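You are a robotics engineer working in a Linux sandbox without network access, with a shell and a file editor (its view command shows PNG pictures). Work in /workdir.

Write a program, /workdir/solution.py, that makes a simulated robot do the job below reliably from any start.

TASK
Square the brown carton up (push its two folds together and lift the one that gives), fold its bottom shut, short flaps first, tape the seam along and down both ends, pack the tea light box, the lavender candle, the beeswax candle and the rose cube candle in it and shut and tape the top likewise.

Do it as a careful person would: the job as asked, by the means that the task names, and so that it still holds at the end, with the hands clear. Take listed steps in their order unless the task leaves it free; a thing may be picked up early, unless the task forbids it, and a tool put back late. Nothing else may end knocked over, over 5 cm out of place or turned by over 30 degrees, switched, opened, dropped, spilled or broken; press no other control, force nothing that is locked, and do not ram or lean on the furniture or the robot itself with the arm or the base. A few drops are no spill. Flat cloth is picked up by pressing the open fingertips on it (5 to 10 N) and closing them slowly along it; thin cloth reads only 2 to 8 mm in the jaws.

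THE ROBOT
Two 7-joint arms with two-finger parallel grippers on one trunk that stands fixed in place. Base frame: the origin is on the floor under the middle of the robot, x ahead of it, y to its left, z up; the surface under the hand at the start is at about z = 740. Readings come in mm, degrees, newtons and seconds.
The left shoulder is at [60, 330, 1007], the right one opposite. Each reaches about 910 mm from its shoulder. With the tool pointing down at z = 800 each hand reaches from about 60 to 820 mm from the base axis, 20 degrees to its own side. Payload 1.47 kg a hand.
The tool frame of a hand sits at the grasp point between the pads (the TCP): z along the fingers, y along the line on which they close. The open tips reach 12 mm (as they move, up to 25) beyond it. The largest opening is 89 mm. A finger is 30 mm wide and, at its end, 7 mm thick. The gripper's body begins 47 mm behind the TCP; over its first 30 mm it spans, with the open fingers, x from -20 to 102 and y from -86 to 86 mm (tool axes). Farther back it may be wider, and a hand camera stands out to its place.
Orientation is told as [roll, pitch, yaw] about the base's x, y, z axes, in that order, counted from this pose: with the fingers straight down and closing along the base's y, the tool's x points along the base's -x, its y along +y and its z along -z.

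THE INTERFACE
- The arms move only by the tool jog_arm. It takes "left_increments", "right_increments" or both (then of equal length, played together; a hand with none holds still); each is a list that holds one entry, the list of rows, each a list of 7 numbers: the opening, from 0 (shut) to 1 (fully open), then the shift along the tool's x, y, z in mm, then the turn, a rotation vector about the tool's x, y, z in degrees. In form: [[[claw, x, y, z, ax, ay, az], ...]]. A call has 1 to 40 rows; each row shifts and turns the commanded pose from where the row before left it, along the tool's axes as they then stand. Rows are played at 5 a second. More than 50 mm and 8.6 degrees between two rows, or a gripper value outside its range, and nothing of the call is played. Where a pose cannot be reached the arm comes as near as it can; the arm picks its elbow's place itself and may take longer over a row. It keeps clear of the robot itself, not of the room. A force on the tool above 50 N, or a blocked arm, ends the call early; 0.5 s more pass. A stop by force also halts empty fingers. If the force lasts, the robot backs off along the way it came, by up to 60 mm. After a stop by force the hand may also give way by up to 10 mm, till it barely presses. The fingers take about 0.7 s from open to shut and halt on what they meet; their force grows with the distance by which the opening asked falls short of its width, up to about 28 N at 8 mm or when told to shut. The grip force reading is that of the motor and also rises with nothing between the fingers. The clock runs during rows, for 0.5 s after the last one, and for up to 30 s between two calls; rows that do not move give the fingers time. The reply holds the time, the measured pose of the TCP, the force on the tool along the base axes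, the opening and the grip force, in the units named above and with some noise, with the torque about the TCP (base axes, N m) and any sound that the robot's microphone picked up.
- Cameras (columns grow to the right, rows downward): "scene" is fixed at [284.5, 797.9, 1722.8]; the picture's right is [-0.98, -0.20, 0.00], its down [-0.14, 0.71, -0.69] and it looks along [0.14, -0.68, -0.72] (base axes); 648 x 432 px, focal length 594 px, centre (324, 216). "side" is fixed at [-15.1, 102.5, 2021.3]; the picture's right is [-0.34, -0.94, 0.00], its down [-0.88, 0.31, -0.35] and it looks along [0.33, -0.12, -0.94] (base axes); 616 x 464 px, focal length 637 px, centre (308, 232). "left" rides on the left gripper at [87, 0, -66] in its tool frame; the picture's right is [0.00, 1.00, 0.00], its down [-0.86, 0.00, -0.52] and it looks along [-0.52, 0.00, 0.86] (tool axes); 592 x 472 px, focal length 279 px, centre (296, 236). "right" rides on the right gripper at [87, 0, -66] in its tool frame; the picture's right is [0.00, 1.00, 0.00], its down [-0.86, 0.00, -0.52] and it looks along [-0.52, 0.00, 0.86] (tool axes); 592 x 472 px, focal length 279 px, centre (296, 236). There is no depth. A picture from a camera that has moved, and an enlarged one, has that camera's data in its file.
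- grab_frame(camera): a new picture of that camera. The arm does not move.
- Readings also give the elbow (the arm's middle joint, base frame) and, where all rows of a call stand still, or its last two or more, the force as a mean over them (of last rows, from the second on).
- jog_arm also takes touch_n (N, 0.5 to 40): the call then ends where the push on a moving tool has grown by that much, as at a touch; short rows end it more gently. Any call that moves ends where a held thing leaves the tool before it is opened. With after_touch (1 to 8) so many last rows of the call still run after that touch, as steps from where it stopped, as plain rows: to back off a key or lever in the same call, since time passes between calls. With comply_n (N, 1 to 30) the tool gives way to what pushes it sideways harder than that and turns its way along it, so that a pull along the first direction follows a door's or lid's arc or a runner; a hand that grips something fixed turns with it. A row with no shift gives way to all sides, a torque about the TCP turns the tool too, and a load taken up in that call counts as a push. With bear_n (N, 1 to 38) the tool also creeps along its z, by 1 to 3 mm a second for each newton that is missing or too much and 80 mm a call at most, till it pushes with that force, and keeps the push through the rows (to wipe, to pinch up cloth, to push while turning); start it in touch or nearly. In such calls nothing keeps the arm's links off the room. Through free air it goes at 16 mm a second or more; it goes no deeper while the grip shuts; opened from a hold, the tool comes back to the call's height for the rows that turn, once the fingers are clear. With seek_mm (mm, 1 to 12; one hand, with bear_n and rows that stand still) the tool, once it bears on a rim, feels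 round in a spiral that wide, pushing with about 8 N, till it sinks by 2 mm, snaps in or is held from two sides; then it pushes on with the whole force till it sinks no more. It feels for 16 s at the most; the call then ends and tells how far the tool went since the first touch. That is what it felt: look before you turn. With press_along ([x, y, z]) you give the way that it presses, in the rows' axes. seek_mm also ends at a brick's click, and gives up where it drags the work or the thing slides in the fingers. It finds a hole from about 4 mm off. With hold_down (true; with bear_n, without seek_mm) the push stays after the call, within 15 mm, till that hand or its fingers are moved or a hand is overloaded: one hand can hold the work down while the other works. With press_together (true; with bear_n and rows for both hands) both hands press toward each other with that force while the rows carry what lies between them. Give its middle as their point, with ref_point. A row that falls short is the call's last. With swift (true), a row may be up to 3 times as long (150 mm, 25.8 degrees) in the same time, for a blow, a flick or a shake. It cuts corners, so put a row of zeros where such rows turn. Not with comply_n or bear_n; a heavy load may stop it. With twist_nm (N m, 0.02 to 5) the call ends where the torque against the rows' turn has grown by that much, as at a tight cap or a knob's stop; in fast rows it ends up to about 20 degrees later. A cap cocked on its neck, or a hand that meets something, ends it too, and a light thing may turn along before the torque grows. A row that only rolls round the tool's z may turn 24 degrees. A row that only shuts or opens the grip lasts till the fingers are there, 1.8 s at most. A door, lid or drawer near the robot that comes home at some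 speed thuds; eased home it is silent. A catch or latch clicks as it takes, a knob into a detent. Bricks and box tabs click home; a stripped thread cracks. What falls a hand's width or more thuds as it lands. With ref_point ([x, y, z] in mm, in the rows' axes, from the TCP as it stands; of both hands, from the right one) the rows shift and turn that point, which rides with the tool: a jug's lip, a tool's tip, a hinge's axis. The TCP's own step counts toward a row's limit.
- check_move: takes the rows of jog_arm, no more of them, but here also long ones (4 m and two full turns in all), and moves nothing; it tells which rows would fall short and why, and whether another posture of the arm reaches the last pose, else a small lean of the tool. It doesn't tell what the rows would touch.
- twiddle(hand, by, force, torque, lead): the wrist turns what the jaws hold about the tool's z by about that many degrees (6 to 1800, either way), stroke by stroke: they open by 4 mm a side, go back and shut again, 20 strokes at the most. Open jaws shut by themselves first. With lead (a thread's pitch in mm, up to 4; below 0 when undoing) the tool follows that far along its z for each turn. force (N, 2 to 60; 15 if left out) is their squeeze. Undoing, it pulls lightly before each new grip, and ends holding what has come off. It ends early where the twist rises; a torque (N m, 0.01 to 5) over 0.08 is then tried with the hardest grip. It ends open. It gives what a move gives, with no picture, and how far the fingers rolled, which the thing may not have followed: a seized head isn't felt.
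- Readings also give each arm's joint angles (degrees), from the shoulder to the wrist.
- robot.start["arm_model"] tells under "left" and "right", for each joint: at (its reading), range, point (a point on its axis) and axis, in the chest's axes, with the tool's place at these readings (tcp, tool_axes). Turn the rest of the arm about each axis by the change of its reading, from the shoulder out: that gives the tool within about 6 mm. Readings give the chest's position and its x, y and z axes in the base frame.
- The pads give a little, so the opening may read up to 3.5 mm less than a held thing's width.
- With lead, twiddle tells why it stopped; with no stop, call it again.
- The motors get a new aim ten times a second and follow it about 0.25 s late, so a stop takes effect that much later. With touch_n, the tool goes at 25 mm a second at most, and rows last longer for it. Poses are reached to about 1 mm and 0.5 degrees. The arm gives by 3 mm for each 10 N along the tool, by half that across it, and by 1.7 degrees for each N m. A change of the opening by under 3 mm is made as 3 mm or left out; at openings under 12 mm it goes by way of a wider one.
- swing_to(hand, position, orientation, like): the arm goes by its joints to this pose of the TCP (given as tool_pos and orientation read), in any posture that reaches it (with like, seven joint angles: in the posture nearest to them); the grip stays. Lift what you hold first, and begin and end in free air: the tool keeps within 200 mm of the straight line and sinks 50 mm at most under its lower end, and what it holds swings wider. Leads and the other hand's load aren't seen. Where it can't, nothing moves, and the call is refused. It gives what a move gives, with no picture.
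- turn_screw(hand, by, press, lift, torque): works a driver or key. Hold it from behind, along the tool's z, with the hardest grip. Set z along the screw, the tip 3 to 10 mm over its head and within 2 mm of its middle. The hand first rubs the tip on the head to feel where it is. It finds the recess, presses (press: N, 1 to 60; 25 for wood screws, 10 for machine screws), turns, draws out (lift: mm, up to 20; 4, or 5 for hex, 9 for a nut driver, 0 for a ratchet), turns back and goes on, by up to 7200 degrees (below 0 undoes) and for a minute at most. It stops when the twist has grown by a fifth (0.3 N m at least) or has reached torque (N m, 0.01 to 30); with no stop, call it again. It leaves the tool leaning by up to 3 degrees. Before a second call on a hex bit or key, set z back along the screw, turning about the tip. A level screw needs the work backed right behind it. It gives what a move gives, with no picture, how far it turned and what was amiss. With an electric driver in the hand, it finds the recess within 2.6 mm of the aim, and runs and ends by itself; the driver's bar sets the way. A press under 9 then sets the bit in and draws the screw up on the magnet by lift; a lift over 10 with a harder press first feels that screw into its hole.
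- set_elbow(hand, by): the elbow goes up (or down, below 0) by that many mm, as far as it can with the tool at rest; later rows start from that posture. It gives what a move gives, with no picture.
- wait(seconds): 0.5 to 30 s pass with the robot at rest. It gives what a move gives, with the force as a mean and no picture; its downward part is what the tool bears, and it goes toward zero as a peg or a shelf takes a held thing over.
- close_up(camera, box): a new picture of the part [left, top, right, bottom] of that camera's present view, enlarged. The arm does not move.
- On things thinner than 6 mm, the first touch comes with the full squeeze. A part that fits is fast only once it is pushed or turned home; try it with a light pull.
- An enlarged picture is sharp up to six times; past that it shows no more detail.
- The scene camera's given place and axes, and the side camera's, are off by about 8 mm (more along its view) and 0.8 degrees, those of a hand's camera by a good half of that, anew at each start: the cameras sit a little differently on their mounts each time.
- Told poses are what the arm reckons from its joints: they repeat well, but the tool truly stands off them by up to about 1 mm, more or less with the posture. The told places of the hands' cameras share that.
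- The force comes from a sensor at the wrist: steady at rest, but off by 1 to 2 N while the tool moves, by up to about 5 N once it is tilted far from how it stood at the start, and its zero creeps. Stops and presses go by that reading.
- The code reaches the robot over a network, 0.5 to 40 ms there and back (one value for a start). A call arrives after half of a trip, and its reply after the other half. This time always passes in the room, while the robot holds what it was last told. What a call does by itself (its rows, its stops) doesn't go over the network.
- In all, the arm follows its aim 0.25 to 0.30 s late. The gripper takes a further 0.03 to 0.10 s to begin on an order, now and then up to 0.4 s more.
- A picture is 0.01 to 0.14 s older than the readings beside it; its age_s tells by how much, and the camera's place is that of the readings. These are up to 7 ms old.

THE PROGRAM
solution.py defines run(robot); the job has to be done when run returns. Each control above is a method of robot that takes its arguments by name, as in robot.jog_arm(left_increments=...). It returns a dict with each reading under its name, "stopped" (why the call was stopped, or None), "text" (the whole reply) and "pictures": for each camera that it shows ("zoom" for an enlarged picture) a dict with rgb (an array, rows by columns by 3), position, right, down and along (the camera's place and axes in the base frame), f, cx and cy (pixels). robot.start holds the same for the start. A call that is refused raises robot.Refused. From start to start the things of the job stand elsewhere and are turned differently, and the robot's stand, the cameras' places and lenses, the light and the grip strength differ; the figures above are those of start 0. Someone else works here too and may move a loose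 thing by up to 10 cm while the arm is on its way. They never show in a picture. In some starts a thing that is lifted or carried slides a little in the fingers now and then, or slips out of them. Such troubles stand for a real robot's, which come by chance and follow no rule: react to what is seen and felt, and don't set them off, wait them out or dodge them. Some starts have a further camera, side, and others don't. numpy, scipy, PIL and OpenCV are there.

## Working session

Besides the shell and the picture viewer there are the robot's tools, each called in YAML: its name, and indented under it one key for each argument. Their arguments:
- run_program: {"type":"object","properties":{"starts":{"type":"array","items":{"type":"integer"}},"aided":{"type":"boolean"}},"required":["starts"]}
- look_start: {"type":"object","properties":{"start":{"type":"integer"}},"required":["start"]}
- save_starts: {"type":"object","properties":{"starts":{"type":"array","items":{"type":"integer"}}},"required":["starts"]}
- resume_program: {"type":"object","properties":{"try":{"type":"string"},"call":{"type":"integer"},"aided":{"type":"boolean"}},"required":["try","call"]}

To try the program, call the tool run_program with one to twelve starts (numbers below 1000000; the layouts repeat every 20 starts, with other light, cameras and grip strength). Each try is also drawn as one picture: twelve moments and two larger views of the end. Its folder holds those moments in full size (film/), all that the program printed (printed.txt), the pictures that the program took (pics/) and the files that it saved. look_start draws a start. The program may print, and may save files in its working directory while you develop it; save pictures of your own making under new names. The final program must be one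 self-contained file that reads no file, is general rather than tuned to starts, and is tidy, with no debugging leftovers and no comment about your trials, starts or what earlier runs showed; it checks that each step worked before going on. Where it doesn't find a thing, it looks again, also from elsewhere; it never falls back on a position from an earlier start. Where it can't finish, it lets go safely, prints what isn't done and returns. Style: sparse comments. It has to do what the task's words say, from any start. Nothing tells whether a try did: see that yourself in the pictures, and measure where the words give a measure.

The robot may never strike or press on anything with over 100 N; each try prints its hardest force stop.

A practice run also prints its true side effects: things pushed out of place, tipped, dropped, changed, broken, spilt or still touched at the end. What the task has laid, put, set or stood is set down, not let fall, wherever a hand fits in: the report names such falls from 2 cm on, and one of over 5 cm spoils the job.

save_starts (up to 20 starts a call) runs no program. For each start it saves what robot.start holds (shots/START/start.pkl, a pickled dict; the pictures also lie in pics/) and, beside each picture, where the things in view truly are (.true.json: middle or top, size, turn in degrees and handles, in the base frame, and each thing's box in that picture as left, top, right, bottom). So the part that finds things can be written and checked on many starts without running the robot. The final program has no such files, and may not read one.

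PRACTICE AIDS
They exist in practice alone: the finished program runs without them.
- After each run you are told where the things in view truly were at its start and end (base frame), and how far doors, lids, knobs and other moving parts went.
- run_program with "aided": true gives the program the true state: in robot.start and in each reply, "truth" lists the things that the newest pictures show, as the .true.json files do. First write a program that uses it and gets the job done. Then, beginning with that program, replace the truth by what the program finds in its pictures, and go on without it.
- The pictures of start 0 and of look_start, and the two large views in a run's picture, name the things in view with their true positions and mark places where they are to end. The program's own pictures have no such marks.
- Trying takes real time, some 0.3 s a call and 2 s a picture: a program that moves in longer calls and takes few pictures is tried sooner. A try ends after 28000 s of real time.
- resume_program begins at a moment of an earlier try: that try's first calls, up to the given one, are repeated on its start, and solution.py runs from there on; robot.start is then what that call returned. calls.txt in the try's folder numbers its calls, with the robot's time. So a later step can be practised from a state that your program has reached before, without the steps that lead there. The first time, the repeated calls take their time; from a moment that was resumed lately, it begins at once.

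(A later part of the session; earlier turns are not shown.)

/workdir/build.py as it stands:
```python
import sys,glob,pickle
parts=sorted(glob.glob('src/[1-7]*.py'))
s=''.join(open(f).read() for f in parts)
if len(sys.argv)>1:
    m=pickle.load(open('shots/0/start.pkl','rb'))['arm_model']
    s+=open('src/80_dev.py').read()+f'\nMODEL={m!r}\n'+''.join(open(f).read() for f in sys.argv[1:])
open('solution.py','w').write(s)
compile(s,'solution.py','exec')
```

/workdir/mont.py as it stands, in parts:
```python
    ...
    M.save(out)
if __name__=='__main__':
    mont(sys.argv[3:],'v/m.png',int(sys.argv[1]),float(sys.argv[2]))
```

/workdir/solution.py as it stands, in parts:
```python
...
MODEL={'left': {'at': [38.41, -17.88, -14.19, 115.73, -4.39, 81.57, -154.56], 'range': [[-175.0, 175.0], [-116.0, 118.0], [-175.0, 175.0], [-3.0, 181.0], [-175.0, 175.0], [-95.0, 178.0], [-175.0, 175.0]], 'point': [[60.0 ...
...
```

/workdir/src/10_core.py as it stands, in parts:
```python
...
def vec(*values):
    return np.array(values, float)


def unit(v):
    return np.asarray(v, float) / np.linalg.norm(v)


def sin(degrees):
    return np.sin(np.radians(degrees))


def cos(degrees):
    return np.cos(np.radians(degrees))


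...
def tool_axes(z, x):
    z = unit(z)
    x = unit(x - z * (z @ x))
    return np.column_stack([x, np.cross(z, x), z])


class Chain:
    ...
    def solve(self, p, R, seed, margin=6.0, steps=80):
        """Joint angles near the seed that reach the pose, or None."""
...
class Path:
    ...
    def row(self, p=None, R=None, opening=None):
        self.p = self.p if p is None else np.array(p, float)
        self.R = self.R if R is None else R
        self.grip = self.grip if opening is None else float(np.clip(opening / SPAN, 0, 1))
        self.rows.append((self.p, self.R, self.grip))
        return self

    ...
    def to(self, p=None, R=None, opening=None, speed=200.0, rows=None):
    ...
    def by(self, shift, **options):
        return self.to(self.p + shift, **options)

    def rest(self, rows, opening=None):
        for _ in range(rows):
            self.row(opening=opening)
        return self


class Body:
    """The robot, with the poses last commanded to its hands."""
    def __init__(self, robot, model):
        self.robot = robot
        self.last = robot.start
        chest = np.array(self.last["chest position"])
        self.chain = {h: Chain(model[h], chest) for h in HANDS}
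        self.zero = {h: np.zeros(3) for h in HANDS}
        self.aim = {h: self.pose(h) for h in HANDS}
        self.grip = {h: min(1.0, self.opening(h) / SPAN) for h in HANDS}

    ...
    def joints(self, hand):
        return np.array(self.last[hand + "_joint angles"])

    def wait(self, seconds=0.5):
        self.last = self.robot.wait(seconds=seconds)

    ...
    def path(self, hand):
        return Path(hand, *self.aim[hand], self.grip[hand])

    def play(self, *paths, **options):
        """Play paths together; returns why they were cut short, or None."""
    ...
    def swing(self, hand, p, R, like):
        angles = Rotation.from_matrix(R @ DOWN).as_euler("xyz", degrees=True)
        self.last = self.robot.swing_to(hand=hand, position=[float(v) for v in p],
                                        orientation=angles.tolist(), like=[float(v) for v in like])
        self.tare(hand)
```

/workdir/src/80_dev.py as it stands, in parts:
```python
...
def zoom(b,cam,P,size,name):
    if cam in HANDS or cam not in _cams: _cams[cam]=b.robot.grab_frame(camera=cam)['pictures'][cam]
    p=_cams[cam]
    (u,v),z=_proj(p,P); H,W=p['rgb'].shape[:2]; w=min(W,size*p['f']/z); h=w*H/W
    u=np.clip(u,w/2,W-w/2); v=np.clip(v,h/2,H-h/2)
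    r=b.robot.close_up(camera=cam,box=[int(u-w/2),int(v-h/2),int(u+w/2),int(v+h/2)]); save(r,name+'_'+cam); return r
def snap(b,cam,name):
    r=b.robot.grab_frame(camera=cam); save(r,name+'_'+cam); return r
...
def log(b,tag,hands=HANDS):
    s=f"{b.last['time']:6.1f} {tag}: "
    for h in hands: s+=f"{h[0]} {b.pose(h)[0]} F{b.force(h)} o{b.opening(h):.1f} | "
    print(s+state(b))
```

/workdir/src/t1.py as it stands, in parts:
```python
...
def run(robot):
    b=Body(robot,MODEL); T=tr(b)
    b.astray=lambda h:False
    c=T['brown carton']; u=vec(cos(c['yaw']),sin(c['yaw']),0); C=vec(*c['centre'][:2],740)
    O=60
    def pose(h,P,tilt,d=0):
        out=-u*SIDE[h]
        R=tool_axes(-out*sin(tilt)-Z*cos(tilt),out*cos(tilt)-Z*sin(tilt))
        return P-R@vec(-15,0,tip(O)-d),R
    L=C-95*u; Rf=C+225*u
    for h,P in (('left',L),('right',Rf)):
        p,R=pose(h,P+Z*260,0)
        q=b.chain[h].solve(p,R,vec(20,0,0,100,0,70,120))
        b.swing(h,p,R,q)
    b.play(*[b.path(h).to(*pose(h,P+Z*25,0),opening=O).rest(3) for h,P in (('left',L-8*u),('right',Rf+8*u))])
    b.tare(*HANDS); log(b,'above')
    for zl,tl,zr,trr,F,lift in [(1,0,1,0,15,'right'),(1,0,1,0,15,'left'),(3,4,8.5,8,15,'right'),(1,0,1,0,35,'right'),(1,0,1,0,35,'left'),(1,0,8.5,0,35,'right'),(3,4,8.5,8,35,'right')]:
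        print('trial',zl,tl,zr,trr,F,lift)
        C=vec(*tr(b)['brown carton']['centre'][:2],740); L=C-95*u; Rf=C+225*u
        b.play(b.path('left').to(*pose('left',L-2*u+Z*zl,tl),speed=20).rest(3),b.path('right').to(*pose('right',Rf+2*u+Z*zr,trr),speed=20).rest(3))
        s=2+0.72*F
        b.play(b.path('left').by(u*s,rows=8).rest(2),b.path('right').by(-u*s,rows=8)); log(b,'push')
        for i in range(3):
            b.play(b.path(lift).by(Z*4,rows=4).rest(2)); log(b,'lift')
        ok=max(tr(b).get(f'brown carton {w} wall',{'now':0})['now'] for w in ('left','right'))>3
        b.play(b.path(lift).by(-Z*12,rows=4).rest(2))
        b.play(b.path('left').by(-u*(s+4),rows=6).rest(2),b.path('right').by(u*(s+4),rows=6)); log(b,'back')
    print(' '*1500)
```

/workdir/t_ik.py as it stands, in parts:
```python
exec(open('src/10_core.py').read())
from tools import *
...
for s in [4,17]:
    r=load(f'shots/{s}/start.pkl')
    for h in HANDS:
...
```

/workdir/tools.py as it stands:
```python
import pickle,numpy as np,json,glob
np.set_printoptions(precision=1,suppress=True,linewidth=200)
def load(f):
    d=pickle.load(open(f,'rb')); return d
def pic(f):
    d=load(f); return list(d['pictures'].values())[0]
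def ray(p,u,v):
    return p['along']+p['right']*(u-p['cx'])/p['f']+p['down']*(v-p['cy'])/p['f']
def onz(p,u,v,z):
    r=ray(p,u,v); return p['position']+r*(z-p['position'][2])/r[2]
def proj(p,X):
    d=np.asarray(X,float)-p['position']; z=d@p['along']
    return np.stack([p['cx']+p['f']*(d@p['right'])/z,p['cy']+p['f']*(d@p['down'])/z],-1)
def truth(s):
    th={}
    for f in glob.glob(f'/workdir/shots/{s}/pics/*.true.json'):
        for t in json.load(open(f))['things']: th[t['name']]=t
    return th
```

```bash
cd /workdir; R=$(ls -d runs/*|tail -1); cat $R/printed.txt | sed 's/  */ /g;s/o[0-9.]* |//g' | cut -c1-170
```

```text
 16.7 above: l [527.3 0.3 786.3] F[0. 0. 0.]  r [ 502.2 -364.9 785.8] F[0. 0. 0.]  C[519, -118, 742] y-94 t0 Bw=178 Lw=2 Rw=2 
trial 1 0 1 0 15 right
 21.8 push: l [528.1 -8.1 761.5] F[-2.2 15.4 4.8]  r [ 502.5 -356.6 762.4] F[ -0.1 -15.6 1.8]  C[520, -117, 742] y-95 t0 Bw=178 Lw=2 Rw=2 
 23.5 lift: l [528.2 -8.1 761.5] F[-2.1 15.5 4.9]  r [ 502.7 -356.4 765.6] F[ 0.1 -15.3 -0.2]  C[520, -117, 743] y-95 t1 Bw=178 Lw=2 Rw=2 
 25.3 lift: l [528.3 -8. 761.5] F[-1.9 15.5 4.8]  r [ 502.9 -356.4 769.7] F[ 0.3 -15.2 -0.3]  C[520, -117, 744] y-95 t1 Bw=178 Lw=2 Rw=2 
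 27.0 lift: l [528.3 -8. 761.5] F[-1.9 15.4 4.8]  r [ 503.1 -356.1 773.6] F[ 0.1 -15.4 -0.3]  C[521, -117, 745] y-95 t2 Bw=178 Lw=2 Rw=2 
 30.9 back: l [527.2 -1.9 761.6] F[-0.3 -0.1 0. ]  r [ 501.6 -363.3 762.2] F[ 0.2 0.1 -0.1]  C[519, -117, 742] y-94 t0 Bw=178 Lw=2 Rw=2 
trial 1 0 1 0 15 left
 34.9 push: l [528.4 -7. 761.7] F[-1.8 15.5 4.8]  r [ 502.8 -355.5 762.3] F[ -0.7 -15.9 0.1]  C[520, -116, 742] y-94 t0 Bw=178 Lw=2 Rw=2 
 36.6 lift: l [528.6 -6.5 762.2] F[ 0. 15.2 -0.5]  r [ 503. -355.1 762. ] F[ 0. -15. -0.5]  C[520, -116, 742] y-94 t0 Bw=178 Lw=2 Rw=2 
 38.4 lift: l [528.4 -6.5 766.4] F[ 0.1 14.9 -0.5]  r [ 502.9 -355. 761.8] F[ -0.2 -14.8 -0.7]  C[520, -115, 745] y-94 t1 Bw=178 Lw=2 Rw=2 
 40.1 lift: l [528.4 -6.3 770.5] F[ 0.4 14.8 -0.3]  r [ 502.9 -354.9 761.7] F[ -0.1 -14.7 -0.8]  C[520, -115, 748] y-94 t2 Bw=178 Lw=2 Rw=2 
 44.0 back: l [526.6 -1.5 761.9] F[-0.1 -0.1 -0.1]  r [ 502.1 -362.2 761.9] F[ 0.2 0.3 -0.4]  C[518, -116, 742] y-94 t0 Bw=178 Lw=2 Rw=2 
trial 3 4 8.5 8 15 right
 48.0 push: l [527.9 -4.9 762.4] F[-1.8 15.5 5. ]  r [ 502. -356.7 768.1] F[ -0.3 -16. -0.3]  C[520, -115, 742] y-94 t0 Bw=178 Lw=2 Rw=2 
 49.8 lift: l [528.1 -4.9 762.4] F[-1.5 15.5 5.1]  r [ 502. -356.4 772. ] F[ -0.3 -15. -0.1]  C[520, -115, 742] y-94 t0 Bw=176 Lw=4 Rw=4 
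 51.5 lift: l [528.1 -4.9 762.4] F[-1.2 15.4 4.9]  r [ 502.4 -356.1 776. ] F[ -0.4 -15. 0.1]  C[520, -115, 742] y-94 t0 Bw=174 Lw=6 Rw=6 
 53.2 lift: l [528.2 -4.9 762.4] F[-1.1 15.1 4.8]  r [ 502.3 -355.9 779.5] F[ 0. -13.9 0.5]  C[520, -115, 742] y-94 t0 Bw=173 Lw=7 Rw=7 
 57.1 back: l [526.4 0.8 762.7] F[ 0. -0.2 0. ]  r [ 500.9 -363.7 767.5] F[ 0.1 0.3 -0.2]  C[518, -116, 742] y-94 t0 Bw=178 Lw=2 Rw=2 
trial 1 0 1 0 35 right
 61.4 push: l [530.5 -6.4 761.7] F[-3. 35. 11.7]  r [ 501.6 -353.7 762.4] F[ -2.1 -37. 0.9]  C[521, -115, 742] y-95 t0 Bw=178 Lw=2 Rw=2 
 63.1 lift: l [530.7 -6.3 761.7] F[-2.5 35. 11.5]  r [ 501.6 -353.5 766. ] F[ -1.8 -36.3 0.3]  C[521, -115, 742] y-95 t0 Bw=176 Lw=4 Rw=4 
 64.8 lift: l [530.8 -6.3 761.7] F[-2.5 35.2 11.7]  r [ 501.9 -353.3 770.6] F[ -1.9 -36.2 1.2]  C[521, -115, 742] y-95 t0 Bw=174 Lw=6 Rw=6 
 66.5 lift: l [530.9 -6.2 761.7] F[-2.1 34.9 11.4]  r [ 502. -352.8 775. ] F[ -2. -34.8 2. ]  C[521, -115, 742] y-95 t0 Bw=172 Lw=8 Rw=8 
 71.0 back: l [525.9 -0.4 762.2] F[-0.2 -0.1 0.1]  r [ 501.2 -361.4 762. ] F[-0.1 0.3 -0.2]  C[517, -116, 742] y-94 t0 Bw=178 Lw=2 Rw=2 
trial 1 0 1 0 35 left
 75.0 push: l [529.4 -6.2 761.4] F[-3.6 35. 12. ]  r [ 500.6 -353.6 762.3] F[ -3. -37.5 3. ]  C[520, -115, 742] y-95 t0 Bw=178 Lw=2 Rw=2 
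 76.8 lift: l [529.7 -6.1 761.7] F[-0.5 33.4 5.3]  r [ 500.6 -353.4 762.3] F[ -1.7 -36.9 2.5]  C[521, -115, 742] y-95 t0 Bw=178 Lw=2 Rw=2 
 78.5 lift: l [529.6 -4.6 762.6] F[ 0.7 33.4 0.8]  r [ 501. -352. 761.9] F[ -1.3 -34.4 1.3]  C[521, -113, 742] y-95 t0 Bw=178 Lw=2 Rw=2 
 80.2 lift: l [528.8 -4.3 766.1] F[ 0.8 34. 0. ]  r [ 500.5 -351.6 761.1] F[ -0.8 -33.7 0.1]  C[520, -113, 744] y-95 t1 Bw=177 Lw=3 Rw=3 
 85.1 back: l [532.1 26.2 762.3] F[-0.4 -1.5 2.9]  r [ 498.1 -382.9 762.5] F[-0.1 0.2 -0.3]  C[522, -113, 742] y-95 t0 Bw=178 Lw=2 Rw=2 
trial 1 0 8.5 0 35 right
 90.3 push: l [531.6 -14.1 761.5] F[-1.5 20.3 7.2]  r [ 505.1 -361.9 770.1] F[ -2.4 -20.4 2. ]  C[523, -123, 742] y-94 t0 Bw=178 Lw=2 Rw=2 
 92.1 lift: l [531.8 -14.1 761.5] F[-1.2 20.4 7.3]  r [ 504.8 -361.7 772.8] F[ -1.5 -20.6 -0.1]  C[523, -123, 743] y-95 t0 Bw=178 Lw=2 Rw=2 
 93.8 lift: l [531.9 -14. 761.5] F[-1. 20.3 7.1]  r [ 504.8 -361.5 777.4] F[ -1.8 -20.7 0.2]  C[523, -123, 744] y-95 t1 Bw=178 Lw=2 Rw=2 
 95.5 lift: l [532. -14. 761.6] F[-0.8 20.1 7. ]  r [ 505.1 -360.9 781.6] F[ -1.6 -19.4 0.8]  C[524, -123, 742] y-95 t0 Bw=173 Lw=7 Rw=7 
 99.4 back: l [529.7 2.7 761.6] F[ 0.2 -0.2 0.2]  r [ 503.2 -380.1 769.9] F[ 0.2 0.3 -0.4]  C[522, -123, 742] y-94 t0 Bw=178 Lw=2 Rw=2 
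trial 3 4 8.5 8 35 right
 103.9 push: l [532.9 -22.3 762.7] F[-0.7 19.8 6.5]  r [ 505. -373.9 767.9] F[ -1.8 -20.4 0.8]  C[524, -133, 742] y-94 t0 Bw=178 Lw=2 Rw=2 
 105.6 lift: l [533.1 -22.3 762.6] F[-0.3 19.8 6.5]  r [ 504.3 -373.6 771.8] F[ -1.7 -19.7 0.2]  C[524, -133, 742] y-94 t0 Bw=176 Lw=4 Rw=4 
 107.3 lift: l [533.3 -22.3 762.6] F[ 0. 19.7 6.4]  r [ 505. -373.3 776.3] F[ -1.9 -19.3 0.5]  C[524, -133, 742] y-94 t0 Bw=174 Lw=6 Rw=6 
 109.1 lift: l [533.4 -22.3 762.6] F[ 0.2 19.5 6.1]  r [ 504.9 -372.9 779.9] F[ -1.5 -18.3 0.6]  C[524, -133, 742] y-94 t0 Bw=173 Lw=7 Rw=7 
 112.9 back: l [529.8 -5.7 763.2] F[ 0. -0.3 0.2]  r [ 502.5 -392.6 768. ] F[ 0.2 0.2 -0.3]  C[522, -134, 742] y-94 t0 Bw=178 Lw=2 Rw=2 
 
```

```bash
cd /workdir
cat > p.sh <<'EOF'
R=$(ls -d /workdir/runs/*|tail -1); echo $R; cat $R/printed.txt | sed 's/  */ /g;s/\[ /[/g' | cut -c1-${1:-200}
EOF
python3 - <<'EOF'
s=open('src/t1.py').read()
i=s.index('    for zl,tl,zr,trr')
s=s[:i]+'''    H=C+95*u+Z*3.5
    def at(th,dl):
        tl=np.clip(4+(th-55)*0.8,4,58)
        d=7+np.clip((th-50)*0.4,0,14)
        return pose('left',L+u*(dl-3.5*sin(th))+Z*(1+30*sin(tl)),tl),pose('right',H+130*(u*cos(th)+Z*sin(th))+u*(3.5*sin(th)-dl),0,d)
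    def sweep(t0,t1,d0,d1,n=8):
        pl,pr=b.path('left'),b.path('right')
        for th,dl in zip(np.linspace(t0,t1,n+1)[1:],np.linspace(d0,d1,n+1)[1:]):
            l,r=at(th,dl); pl.row(*l); pr.row(*r)
        s=b.play(pl.rest(3),pr); log(b,f'th {t1} {d1:.1f} {s}')
    l,r=at(2,-2); b.play(b.path('left').to(*l,speed=30).rest(2),b.path('right').to(*r,speed=30))
    th0,d0,off=2,-2,0
    for th,F in [(2,28),(6,26),(12,12),(20,6),(30,4),(40,2),(50,0.5),(60,0.5),(75,0.5),(90,0.5)]:
        d1=0.72*F+off
        sweep(th0,th,d0,d1); th0,d0=th,d1
    snap(b,'side','90')
    for th in [90,105,120,135]:
        if th!=th0: sweep(th0,th,d0,d0); th0=th
        b.play(b.path('right').by(u*90,speed=40).rest(3)); log(b,'back')
        b.wait(8); log(b,'8s'); snap(b,'side',str(th))
        if th<135: b.play(b.path('right').by(-u*90,speed=40).rest(3)); log(b,'again')
    print(' '*1500)
'''
open('src/t1.py','w').write(s)
EOF
python3 build.py src/t1.py
```

```text
(no output)
```

run_program:
  starts: [7]
  aided: true

```text
start 7: the program ran to its end; ended at 114 s after 37 calls; force stops 0; side effects: none; picture: runs/007_start7/film.png
truly, at the start (base frame, mm): brown carton middle [519.0, -118.0, 742.0], turned -94.0 degrees; tea light box middle [626.0, 74.0, 758.0], turned 121.0 degrees; brown carton inside top [475.0, -115.0, 808.0], turned -94.0 degrees; lavender candle middle [454.0, 106.0, 760.0], turned -95.0 degrees; beeswax candle middle [763.0, 72.0, 757.0], turned -5.0 degrees; rose cube candle middle [744.0, -42.0, 758.0], turned -69.0 degrees; brown carton back bottom flap middle [426.0, -241.0, 750.0], turned to 0.0 degrees (shut 90.0, open 0.0); brown carton right bottom flap middle [427.0, -271.0, 744.0], turned to -0.0 degrees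 (shut 90.0, open 0.0); brown carton back wall middle [509.0, -248.0, 750.0], turned to 178.0 degrees (shut 90.0, open 0.0); brown carton front bottom flap middle [436.0, -112.0, 742.0], turned to 0.0 degrees (shut 90.0, open 0.0); brown carton left bottom flap middle [442.0, -82.0, 748.0], turned to 0.0 degrees (shut 90.0, open 0.0); brown carton right wall middle [507.0, -278.0, 744.0], turned to 2.0 degrees (shut 90.0, open 0.0); brown carton left wall middle [522.0, -88.0, 748.0], turned to 2.0 degrees (shut 90.0, open 0.0); brown carton back top flap middle [593.0, -254.0, 750.0], turned to 0.0 degrees (shut 90.0, open 0.0); brown carton right top flap middle [587.0, -284.0, 744.0], turned to -0.0 degrees (shut 90.0, open 0.0); brown carton front top flap middle [603.0, -125.0, 742.0], turned to 0.0 degrees (shut 90.0, open 0.0)
truly, at the end (base frame, mm): brown carton middle [519.0, -112.0, 742.0], turned -94.0 degrees; tea light box middle [626.0, 74.0, 758.0], turned 121.0 degrees; brown carton inside top [475.0, -109.0, 808.0], turned -94.0 degrees; lavender candle middle [454.0, 106.0, 760.0], turned -95.0 degrees; beeswax candle middle [763.0, 72.0, 757.0], turned -5.0 degrees; rose cube candle middle [744.0, -42.0, 758.0], turned -69.0 degrees; brown carton back wall middle [512.0, -223.0, 812.0], turned to 149.1 degrees (shut 90.0, open 0.0); brown carton right wall middle [509.0, -264.0, 775.0], turned to 30.9 degrees (shut 90.0, open 0.0); brown carton left wall middle [522.0, -72.0, 779.0], turned to 30.9 degrees (shut 90.0, open 0.0); brown carton back bottom flap middle [428.0, -218.0, 812.0], turned to 0.0 degrees (shut 90.0, open 0.0); brown carton back top flap middle [596.0, -229.0, 812.0], turned to 0.0 degrees (shut 90.0, open 0.0); brown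 carton right bottom flap middle [430.0, -258.0, 775.0], turned to 0.0 degrees (shut 90.0, open 0.0); brown carton right top flap middle [589.0, -269.0, 775.0], turned to -0.0 degrees (shut 90.0, open 0.0); brown carton left top flap middle [601.0, -77.0, 779.0], turned to 0.0 degrees (shut 90.0, open 0.0); brown carton left bottom flap middle [442.0, -67.0, 779.0], turned to 0.0 degrees (shut 90.0, open 0.0); brown carton front top flap middle [603.0, -118.0, 742.0], turned to 0.0 degrees (shut 90.0, open 0.0)
truly, parts that move: brown carton back bottom flap turns from 90 (shut) to 0 (open) degrees: 0 at the start, 0 to 0 on the way, 0 at the end; brown carton right bottom flap turns from 90 (shut) to 0 (open) degrees: -0 at the start, -0 to -0 on the way, 0 at the end; brown carton back wall turns from 90 (shut) to 0 (open) degrees: 178 at the start, 86.6 to 178 on the way, 149.1 at the end; brown carton front bottom flap turns from 90 (shut) to 0 (open) degrees: 0 at the start, 0 to 0 on the way, 0 at the end; brown carton left bottom flap turns from 90 (shut) to 0 (open) degrees: 0 at the start, 0 to 0 on the way, 0 at the end; brown carton right wall turns from 90 (shut) to 0 (open) degrees: 2 at the start, 2 to 93.4 on the way, 30.9 at the end; brown carton left wall turns from 90 (shut) to 0 (open) degrees: 2 at the start, 2 to 93.4 on the way, 30.9 at the end; brown carton back top flap turns from 90 (shut) to 0 (open) degrees: 0 at the start, 0 to 0 on the way, 0 at the end
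19, -116, 742] y-94 t0 Bw=139 Lw=41 Rw=41 
  87.1 back: l [531.1   6.2 775.2] F[-4.5  5.6 21.5] o59.9 | r [ 509.4 -254.9  856. ] F[ 0.   0.1 -0.2] o59.9 | C[519, -116, 742] y-94 t0 Bw=139 Lw=41 Rw=41 
  95.6 8s: l [531.1   6.2 775.2] F[-4.5  5.4 21.4] o59.9 | r [ 509.4 -254.9  856. ] F[ 0.   0.1 -0.2] o59.9 | C[519, -116, 742] y-94 t0 Bw=139 Lw=41 Rw=41 
  99.3 again: l [531.2   6.1 775.3] F[-4.3  5.3 21.3] o59.9 | r [ 515.1 -165.1  856.1] F[-0.1  0.1 -0.2] o59.9 | C[519, -116, 742] y-94 t0 Bw=139 Lw=41 Rw=41 
 102.0 th 135 0.4 None: l [531.8   7.  777.3] F[-5.5  8.  26.9] o59.9 | r [ 517.5 -138.2  835.4] F[ 0.3 -0.1  0.3] o59.9 | C[519, -112, 742] y-94 t0 Bw=149 Lw=31 Rw=31 
 105.5 back: l [532.    7.  777.3] F[-5.2  7.8 26.9] o59.9 | r [ 510.9 -227.6  835.9] F[ 0.1  0.2 -0.3] o59.9 | C[519, -112, 742] y-94 t0 Bw=149 Lw=31 Rw=31 
 114.0 8s: l [532.    7.  777.3] F[-5.1  7.9 26.8] o59.9 | r [ 510.9 -227.6  835.9] F[ 0.1  0.3 -0.3] o59.9 | C[519, -112, 742] y-94 t0 Bw=149 Lw=31 Rw=31
```

```bash
cd /workdir; sh p.sh | head -14
```

```text
/workdir/runs/007_start7
 16.7 above: l [527.3 0.3 786.3] F[0. 0. 0.] o59.9 | r [502.2 -364.9 785.8] F[0. 0. 0.] o59.9 | C[519, -118, 742] y-94 t0 Bw=178 Lw=2 Rw=2 
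 21.4 th 2 20.2 None: l [530. -7.3 762.3] F[-3.6 27.4 9.8] o61.6 | r [502.6 -356.4 762.4] F[-1. -29.6 2.1] o59.9 | C[521, -117, 742] y-95 t0 Bw=178 Lw=2 Rw=2 
 24.1 th 6 18.7 None: l [530.3 -7.2 762.4] F[-2.9 25.8 9.1] o61.2 | r [503.3 -356. 770.1] F[-0.9 -27.8 0.7] o59.9 | C[521, -117, 742] y-95 t0 Bw=175 Lw=5 Rw=5 
 27.4 th 12 8.6 stopped in row 8 (left hand): the held thing left the tool; the commanded pose is now the measured one: l [529.7 -5.7 762.8] F[-0.2 2.3 0.4] o59.9 | r [503.2 -355. 782.5] F[0. -2.6 -0.
 30.1 th 20 4.3 None: l [528.4 -4.8 762.7] F[0.8 9.1 1.7] o59.9 | r [504.3 -352.1 803.1] F[0.2 -10.2 0.5] o59.9 | C[521, -115, 752] y-94 t6 Bw=175 Lw=5 Rw=5 
 32.8 th 30 2.9 None: l [528.5 -2.2 762.5] F[-0.3 10.3 2.2] o60.5 | r [504.1 -346. 824.2] F[0.1 -13.1 1.8] o59.9 | C[521, -112, 758] y-94 t10 Bw=175 Lw=5 Rw=5 
 35.6 th 40 1.4 None: l [529.4 1.7 762.5] F[-0.2 13.6 3.4] o60.5 | r [505.5 -337.7 843.3] F[0. -16.7 3.7] o59.9 | C[521, -107, 764] y-94 t14 Bw=175 Lw=5 Rw=5 
 38.3 th 50 0.4 None: l [526.9 -3.6 762.5] F[-0.6 5.1 1.2] o59.9 | r [505.9 -314.4 857.4] F[0.4 -3.6 0.5] o59.9 | C[519, -116, 742] y-94 t0 Bw=132 Lw=48 Rw=48 
 41.0 th 60 0.4 None: l [527.4 -2.6 763.2] F[0.6 4.3 1.1] o59.9 | r [507.3 -296.7 867.6] F[0. -3.7 1.9] o59.9 | C[519, -116, 743] y-94 t1 Bw=120 Lw=60 Rw=60 
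 43.8 th 75 0.4 None: l [527.2 0.5 765.4] F[0.7 2. 0.2] o59.9 | r [508.7 -264.4 872.9] F[0.2 -1.8 0.7] o59.9 | C[519, -117, 746] y-94 t3 Bw=103 Lw=77 Rw=77 
 46.5 th 90 0.4 None: l [527.4 3.3 766.5] F[-0.2 0.7 -0.4] o59.9 | r [511.1 -231. 873.3] F[0. -1.3 0.1] o59.9 | C[519, -116, 750] y-94 t4 Bw=87 Lw=93 Rw=93 
 50.2 back: l [527.4 3.1 766.5] F[-0.1 -0.6 0.1] o59.9 | r [505.1 -320.5 873.3] F[0.1 0.2 -0.2] o59.9 | C[519, -117, 746] y-94 t3 Bw=139 Lw=41 Rw=41 
 58.7 8s: l [527.4 3.1 766.5] F[0. -0.7 0.1] o59.9 | r [505.1 -320.5 873.3] F[0. 0.4 -0.3] o59.9 | C[519, -116, 742] y-94 t0 Bw=139 Lw=41 Rw=41 
```

```bash
cd /workdir
cat > rect.py <<'EOF'
from tools import *
import cv2
def rect(p,x0,x1,y0,y1,s,z=740):
    xs=np.arange(x1,x0,-s);ys=np.arange(y1,y0,-s)
    P=np.stack(np.broadcast_arrays(xs[:,None],ys[None,:],z*np.ones((1,1))),-1)
    uv=proj(p,P).astype(np.float32)
    return cv2.remap(p['rgb'],uv[...,0],uv[...,1],cv2.INTER_LINEAR)
if __name__=='__main__':
    ims=[]
    for s in range(20):
        d=load(f'shots/{s}/start.pkl');im=rect(d['pictures']['side'],100,850,-650,350,2.6)
        for x in range(200,850,100): cv2.line(im,(0,int((850-x)/2.6)),(8,int((850-x)/2.6)),(255,0,0),1);cv2.putText(im,str(x),(9,int((850-x)/2.6)+3),0,0.3,(255,255,255))
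        for y in range(-600,350,100): cv2.line(im,(int((350-y)/2.6),278),(int((350-y)/2.6),289),(255,0,0) if y else (0,255,0),1)
        cv2.putText(im,str(s),(350,20),0,0.6,(255,0,0),2);ims.append(im)
    M=np.vstack([np.hstack(ims[i:i+5]) for i in range(0,20,5)])
    cv2.imwrite('v/m.png',M[...,::-1])
EOF
python3 rect.py
```

```text
(no output)
```

View /workdir/v/m.png

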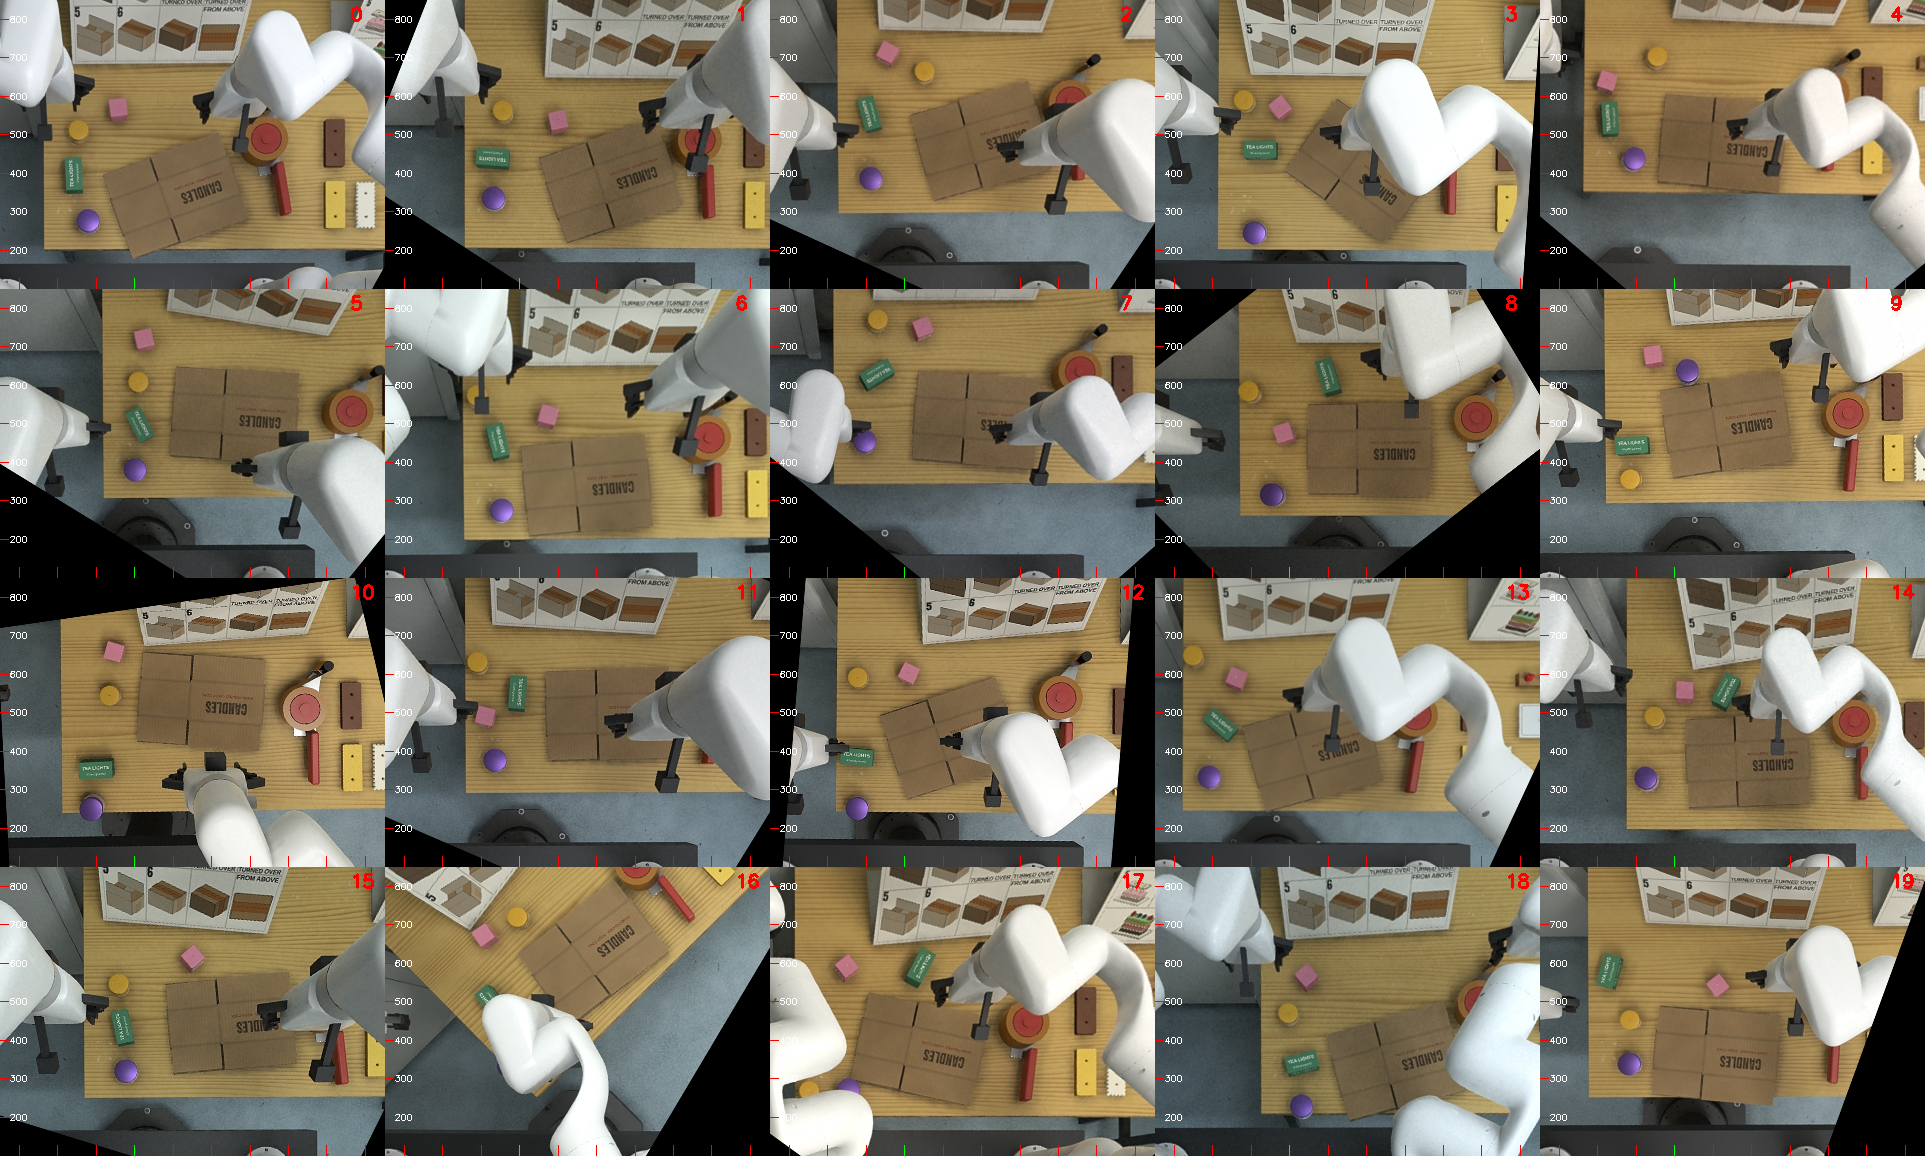

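```bash
cd /workdir
cat > src/t2.py <<'EOF'
def run(robot):
    b=Body(robot,MODEL)
    b.play(b.path('right').to(vec(400,-600,1050)))
    p=vec(330,-80,1000); R=tool_axes(-Y,X)
    b.swing('left',p,R,b.chain['left'].solve(p,R,vec(20,20,0,120,100,80,0))); print(b.joints('left'))
    zoom(b,'side',p+Y*150,480,'a')
    b.play(b.path('left').to(R=tool_axes(-Y,Z)).rest(2))
    zoom(b,'side',p+Y*80,300,'b')
    b.play(b.path('left').rest(6,opening=0))
    zoom(b,'side',p+Y*80,300,'c')
    b.play(b.path('left').to(R=tool_axes(-Y,vec(0.95,0,0.32))).rest(2))
    zoom(b,'side',p+Y*80,300,'d')
    print(b.pose('left'))
EOF
python3 build.py src/t2.py
```

```text
(no output)
```

run_program:
  starts: [3]

```text
start 3: the program ran to its end; ended at 16 s after 11 calls; force stops 0; side effects: none; picture: runs/008_start3/film.png
truly, at the start (base frame, mm): brown carton middle [444.0, -131.0, 742.0], turned -125.0 degrees; tea light box middle [454.0, 71.0, 758.0], turned -90.0 degrees; brown carton inside top [408.0, -105.0, 808.0], turned -125.0 degrees; lavender candle middle [244.0, 84.0, 760.0], turned -95.0 degrees; beeswax candle middle [578.0, 112.0, 757.0], turned 141.0 degrees; rose cube candle middle [561.0, 22.0, 758.0], turned 129.0 degrees; brown carton left wall middle [461.0, -107.0, 748.0], turned to 2.0 degrees (shut 90.0, open 0.0); brown carton back wall middle [368.0, -237.0, 750.0], turned to 178.0 degrees (shut 90.0, open 0.0); brown carton left top flap middle [526.0, -153.0, 748.0], turned to 0.0 degrees (shut 90.0, open 0.0); brown carton front top flap middle [512.0, -180.0, 742.0], turned to 0.0 degrees (shut 90.0, open 0.0); brown carton left bottom flap middle [396.0, -60.0, 748.0], turned to 0.0 degrees (shut 90.0, open 0.0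); brown carton front bottom flap middle [376.0, -83.0, 742.0], turned to 0.0 degrees (shut 90.0, open 0.0); brown carton back top flap middle [437.0, -286.0, 750.0], turned to 0.0 degrees (shut 90.0, open 0.0); brown carton back bottom flap middle [300.0, -188.0, 750.0], turned to 0.0 degrees (shut 90.0, open 0.0); brown carton right wall middle [351.0, -262.0, 744.0], turned to 2.0 degrees (shut 90.0, open 0.0); brown carton right top flap middle [416.0, -308.0, 744.0], turned to -0.0 degrees (shut 90.0, open 0.0)
truly, at the end (base frame, mm): brown carton middle [444.0, -131.0, 742.0], turned -125.0 degrees; tea light box middle [454.0, 71.0, 758.0], turned -90.0 degrees; brown carton inside top [408.0, -105.0, 808.0], turned -125.0 degrees; lavender candle middle [244.0, 84.0, 760.0], turned -95.0 degrees; beeswax candle middle [578.0, 112.0, 757.0], turned 141.0 degrees; rose cube candle middle [561.0, 22.0, 758.0], turned 129.0 degrees; brown carton left bottom flap middle [396.0, -60.0, 748.0], turned to 0.0 degrees (shut 90.0, open 0.0); brown carton front bottom flap middle [376.0, -83.0, 742.0], turned to 0.0 degrees (shut 90.0, open 0.0); brown carton back bottom flap middle [300.0, -188.0, 750.0], turned to 0.0 degrees (shut 90.0, open 0.0); brown carton left wall middle [461.0, -107.0, 748.0], turned to 2.0 degrees (shut 90.0, open 0.0); brown carton right bottom flap middle [286.0, -215.0, 744.0], turned to -0.0 degrees (shut 90.0, open 0.0); brown carton back wall middle [368.0, -237.0, 750.0], turned to 178.0 degrees (shut 90.0, open 0.0); brown wax sponge middle [468.0, -561.0, 747.0], turned 0.0 degrees; brown carton right wall middle [351.0, -262.0, 744.0], turned to 2.0 degrees (shut 90.0, open 0.0); yellow wax sponge middle [310.0, -561.0, 747.0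], turned 0.0 degrees; wax cream layer middle [310.0, -641.0, 745.0], turned 0.0 degrees
truly, parts that move: brown carton left wall turns from 90 (shut) to 0 (open) degrees: 2 at the start, 2 to 2 on the way, 2 at the end; brown carton back wall turns from 90 (shut) to 0 (open) degrees: 178 at the start, 178 to 178 on the way, 178 at the end; brown carton left top flap turns from 90 (shut) to 0 (open) degrees: 0 at the start, 0 to 0 on the way, 0 at the end; brown carton front top flap turns from 90 (shut) to 0 (open) degrees: 0 at the start, 0 to 0 on the way, 0 at the end; brown carton left bottom flap turns from 90 (shut) to 0 (open) degrees: 0 at the start, 0 to 0 on the way, 0 at the end; brown carton front bottom flap turns from 90 (shut) to 0 (open) degrees: 0 at the start, 0 to 0 on the way, 0 at the end; brown carton back top flap turns from 90 (shut) to 0 (open) degrees: 0 at the start, 0 to 0 on the way, 0 at the end; brown carton back bottom flap turns from 90 (shut) to 0 (open) degrees: 0 at the start, 0 to 0 on the way, 0 at the end
[ 29.5  -5.3   5.4 150.5 119.8  71.3 -60. ]
(array([330. , -80.2, 999.7]), array([[ 0.9, -0.3,  0. ],
       [ 0. , -0. , -1. ],
       [ 0.3,  0.9,  0. ]]))
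```

```bash
cd /workdir; cat > t.py <<'EOF'
from tools import *
import cv2
exec(open('src/10_core.py').read())
R=sorted(glob.glob('runs/*'))[-1]
fs=sorted(glob.glob(R+'/d0*.pkl'))
ims=[]
for f,ax in zip(fs,[X,X,X,unit(vec(0.95,0,0.32))]):
    p=pic(f);print(p['position'])
    a=np.arange(-130,130,0.5);z=np.arange(-330,40,0.5)
    P=vec(330,-80,1000)+a[:,None,None]*ax+z[None,:,None]*(-Y)
    uv=proj(p,P).astype(np.float32);im=cv2.remap(p['rgb'],uv[...,0],uv[...,1],cv2.INTER_LINEAR)
    for k in range(-300,40,50): 
        c=int((k+330)*2);im[::4,c]=(255,0,0);cv2.putText(im,str(k),(c,12),0,0.4,(255,0,0))
    for k in range(-100,130,50):
        c=int((k+130)*2);im[c,::4]=(255,0,0);cv2.putText(im,str(k),(0,c),0,0.4,(255,0,0))
    ims.append(im)
cv2.imwrite('v/m.png',np.vstack([np.hstack(ims[:2]),np.hstack(ims[2:])])[...,::-1])
EOF
python3 t.py
```

```text
[ 291.2  -79.2 1678.2]
[ 291.2  -79.2 1678.2]
[ 291.2  -79.2 1678.2]
[ 291.2  -79.2 1678.2]
```

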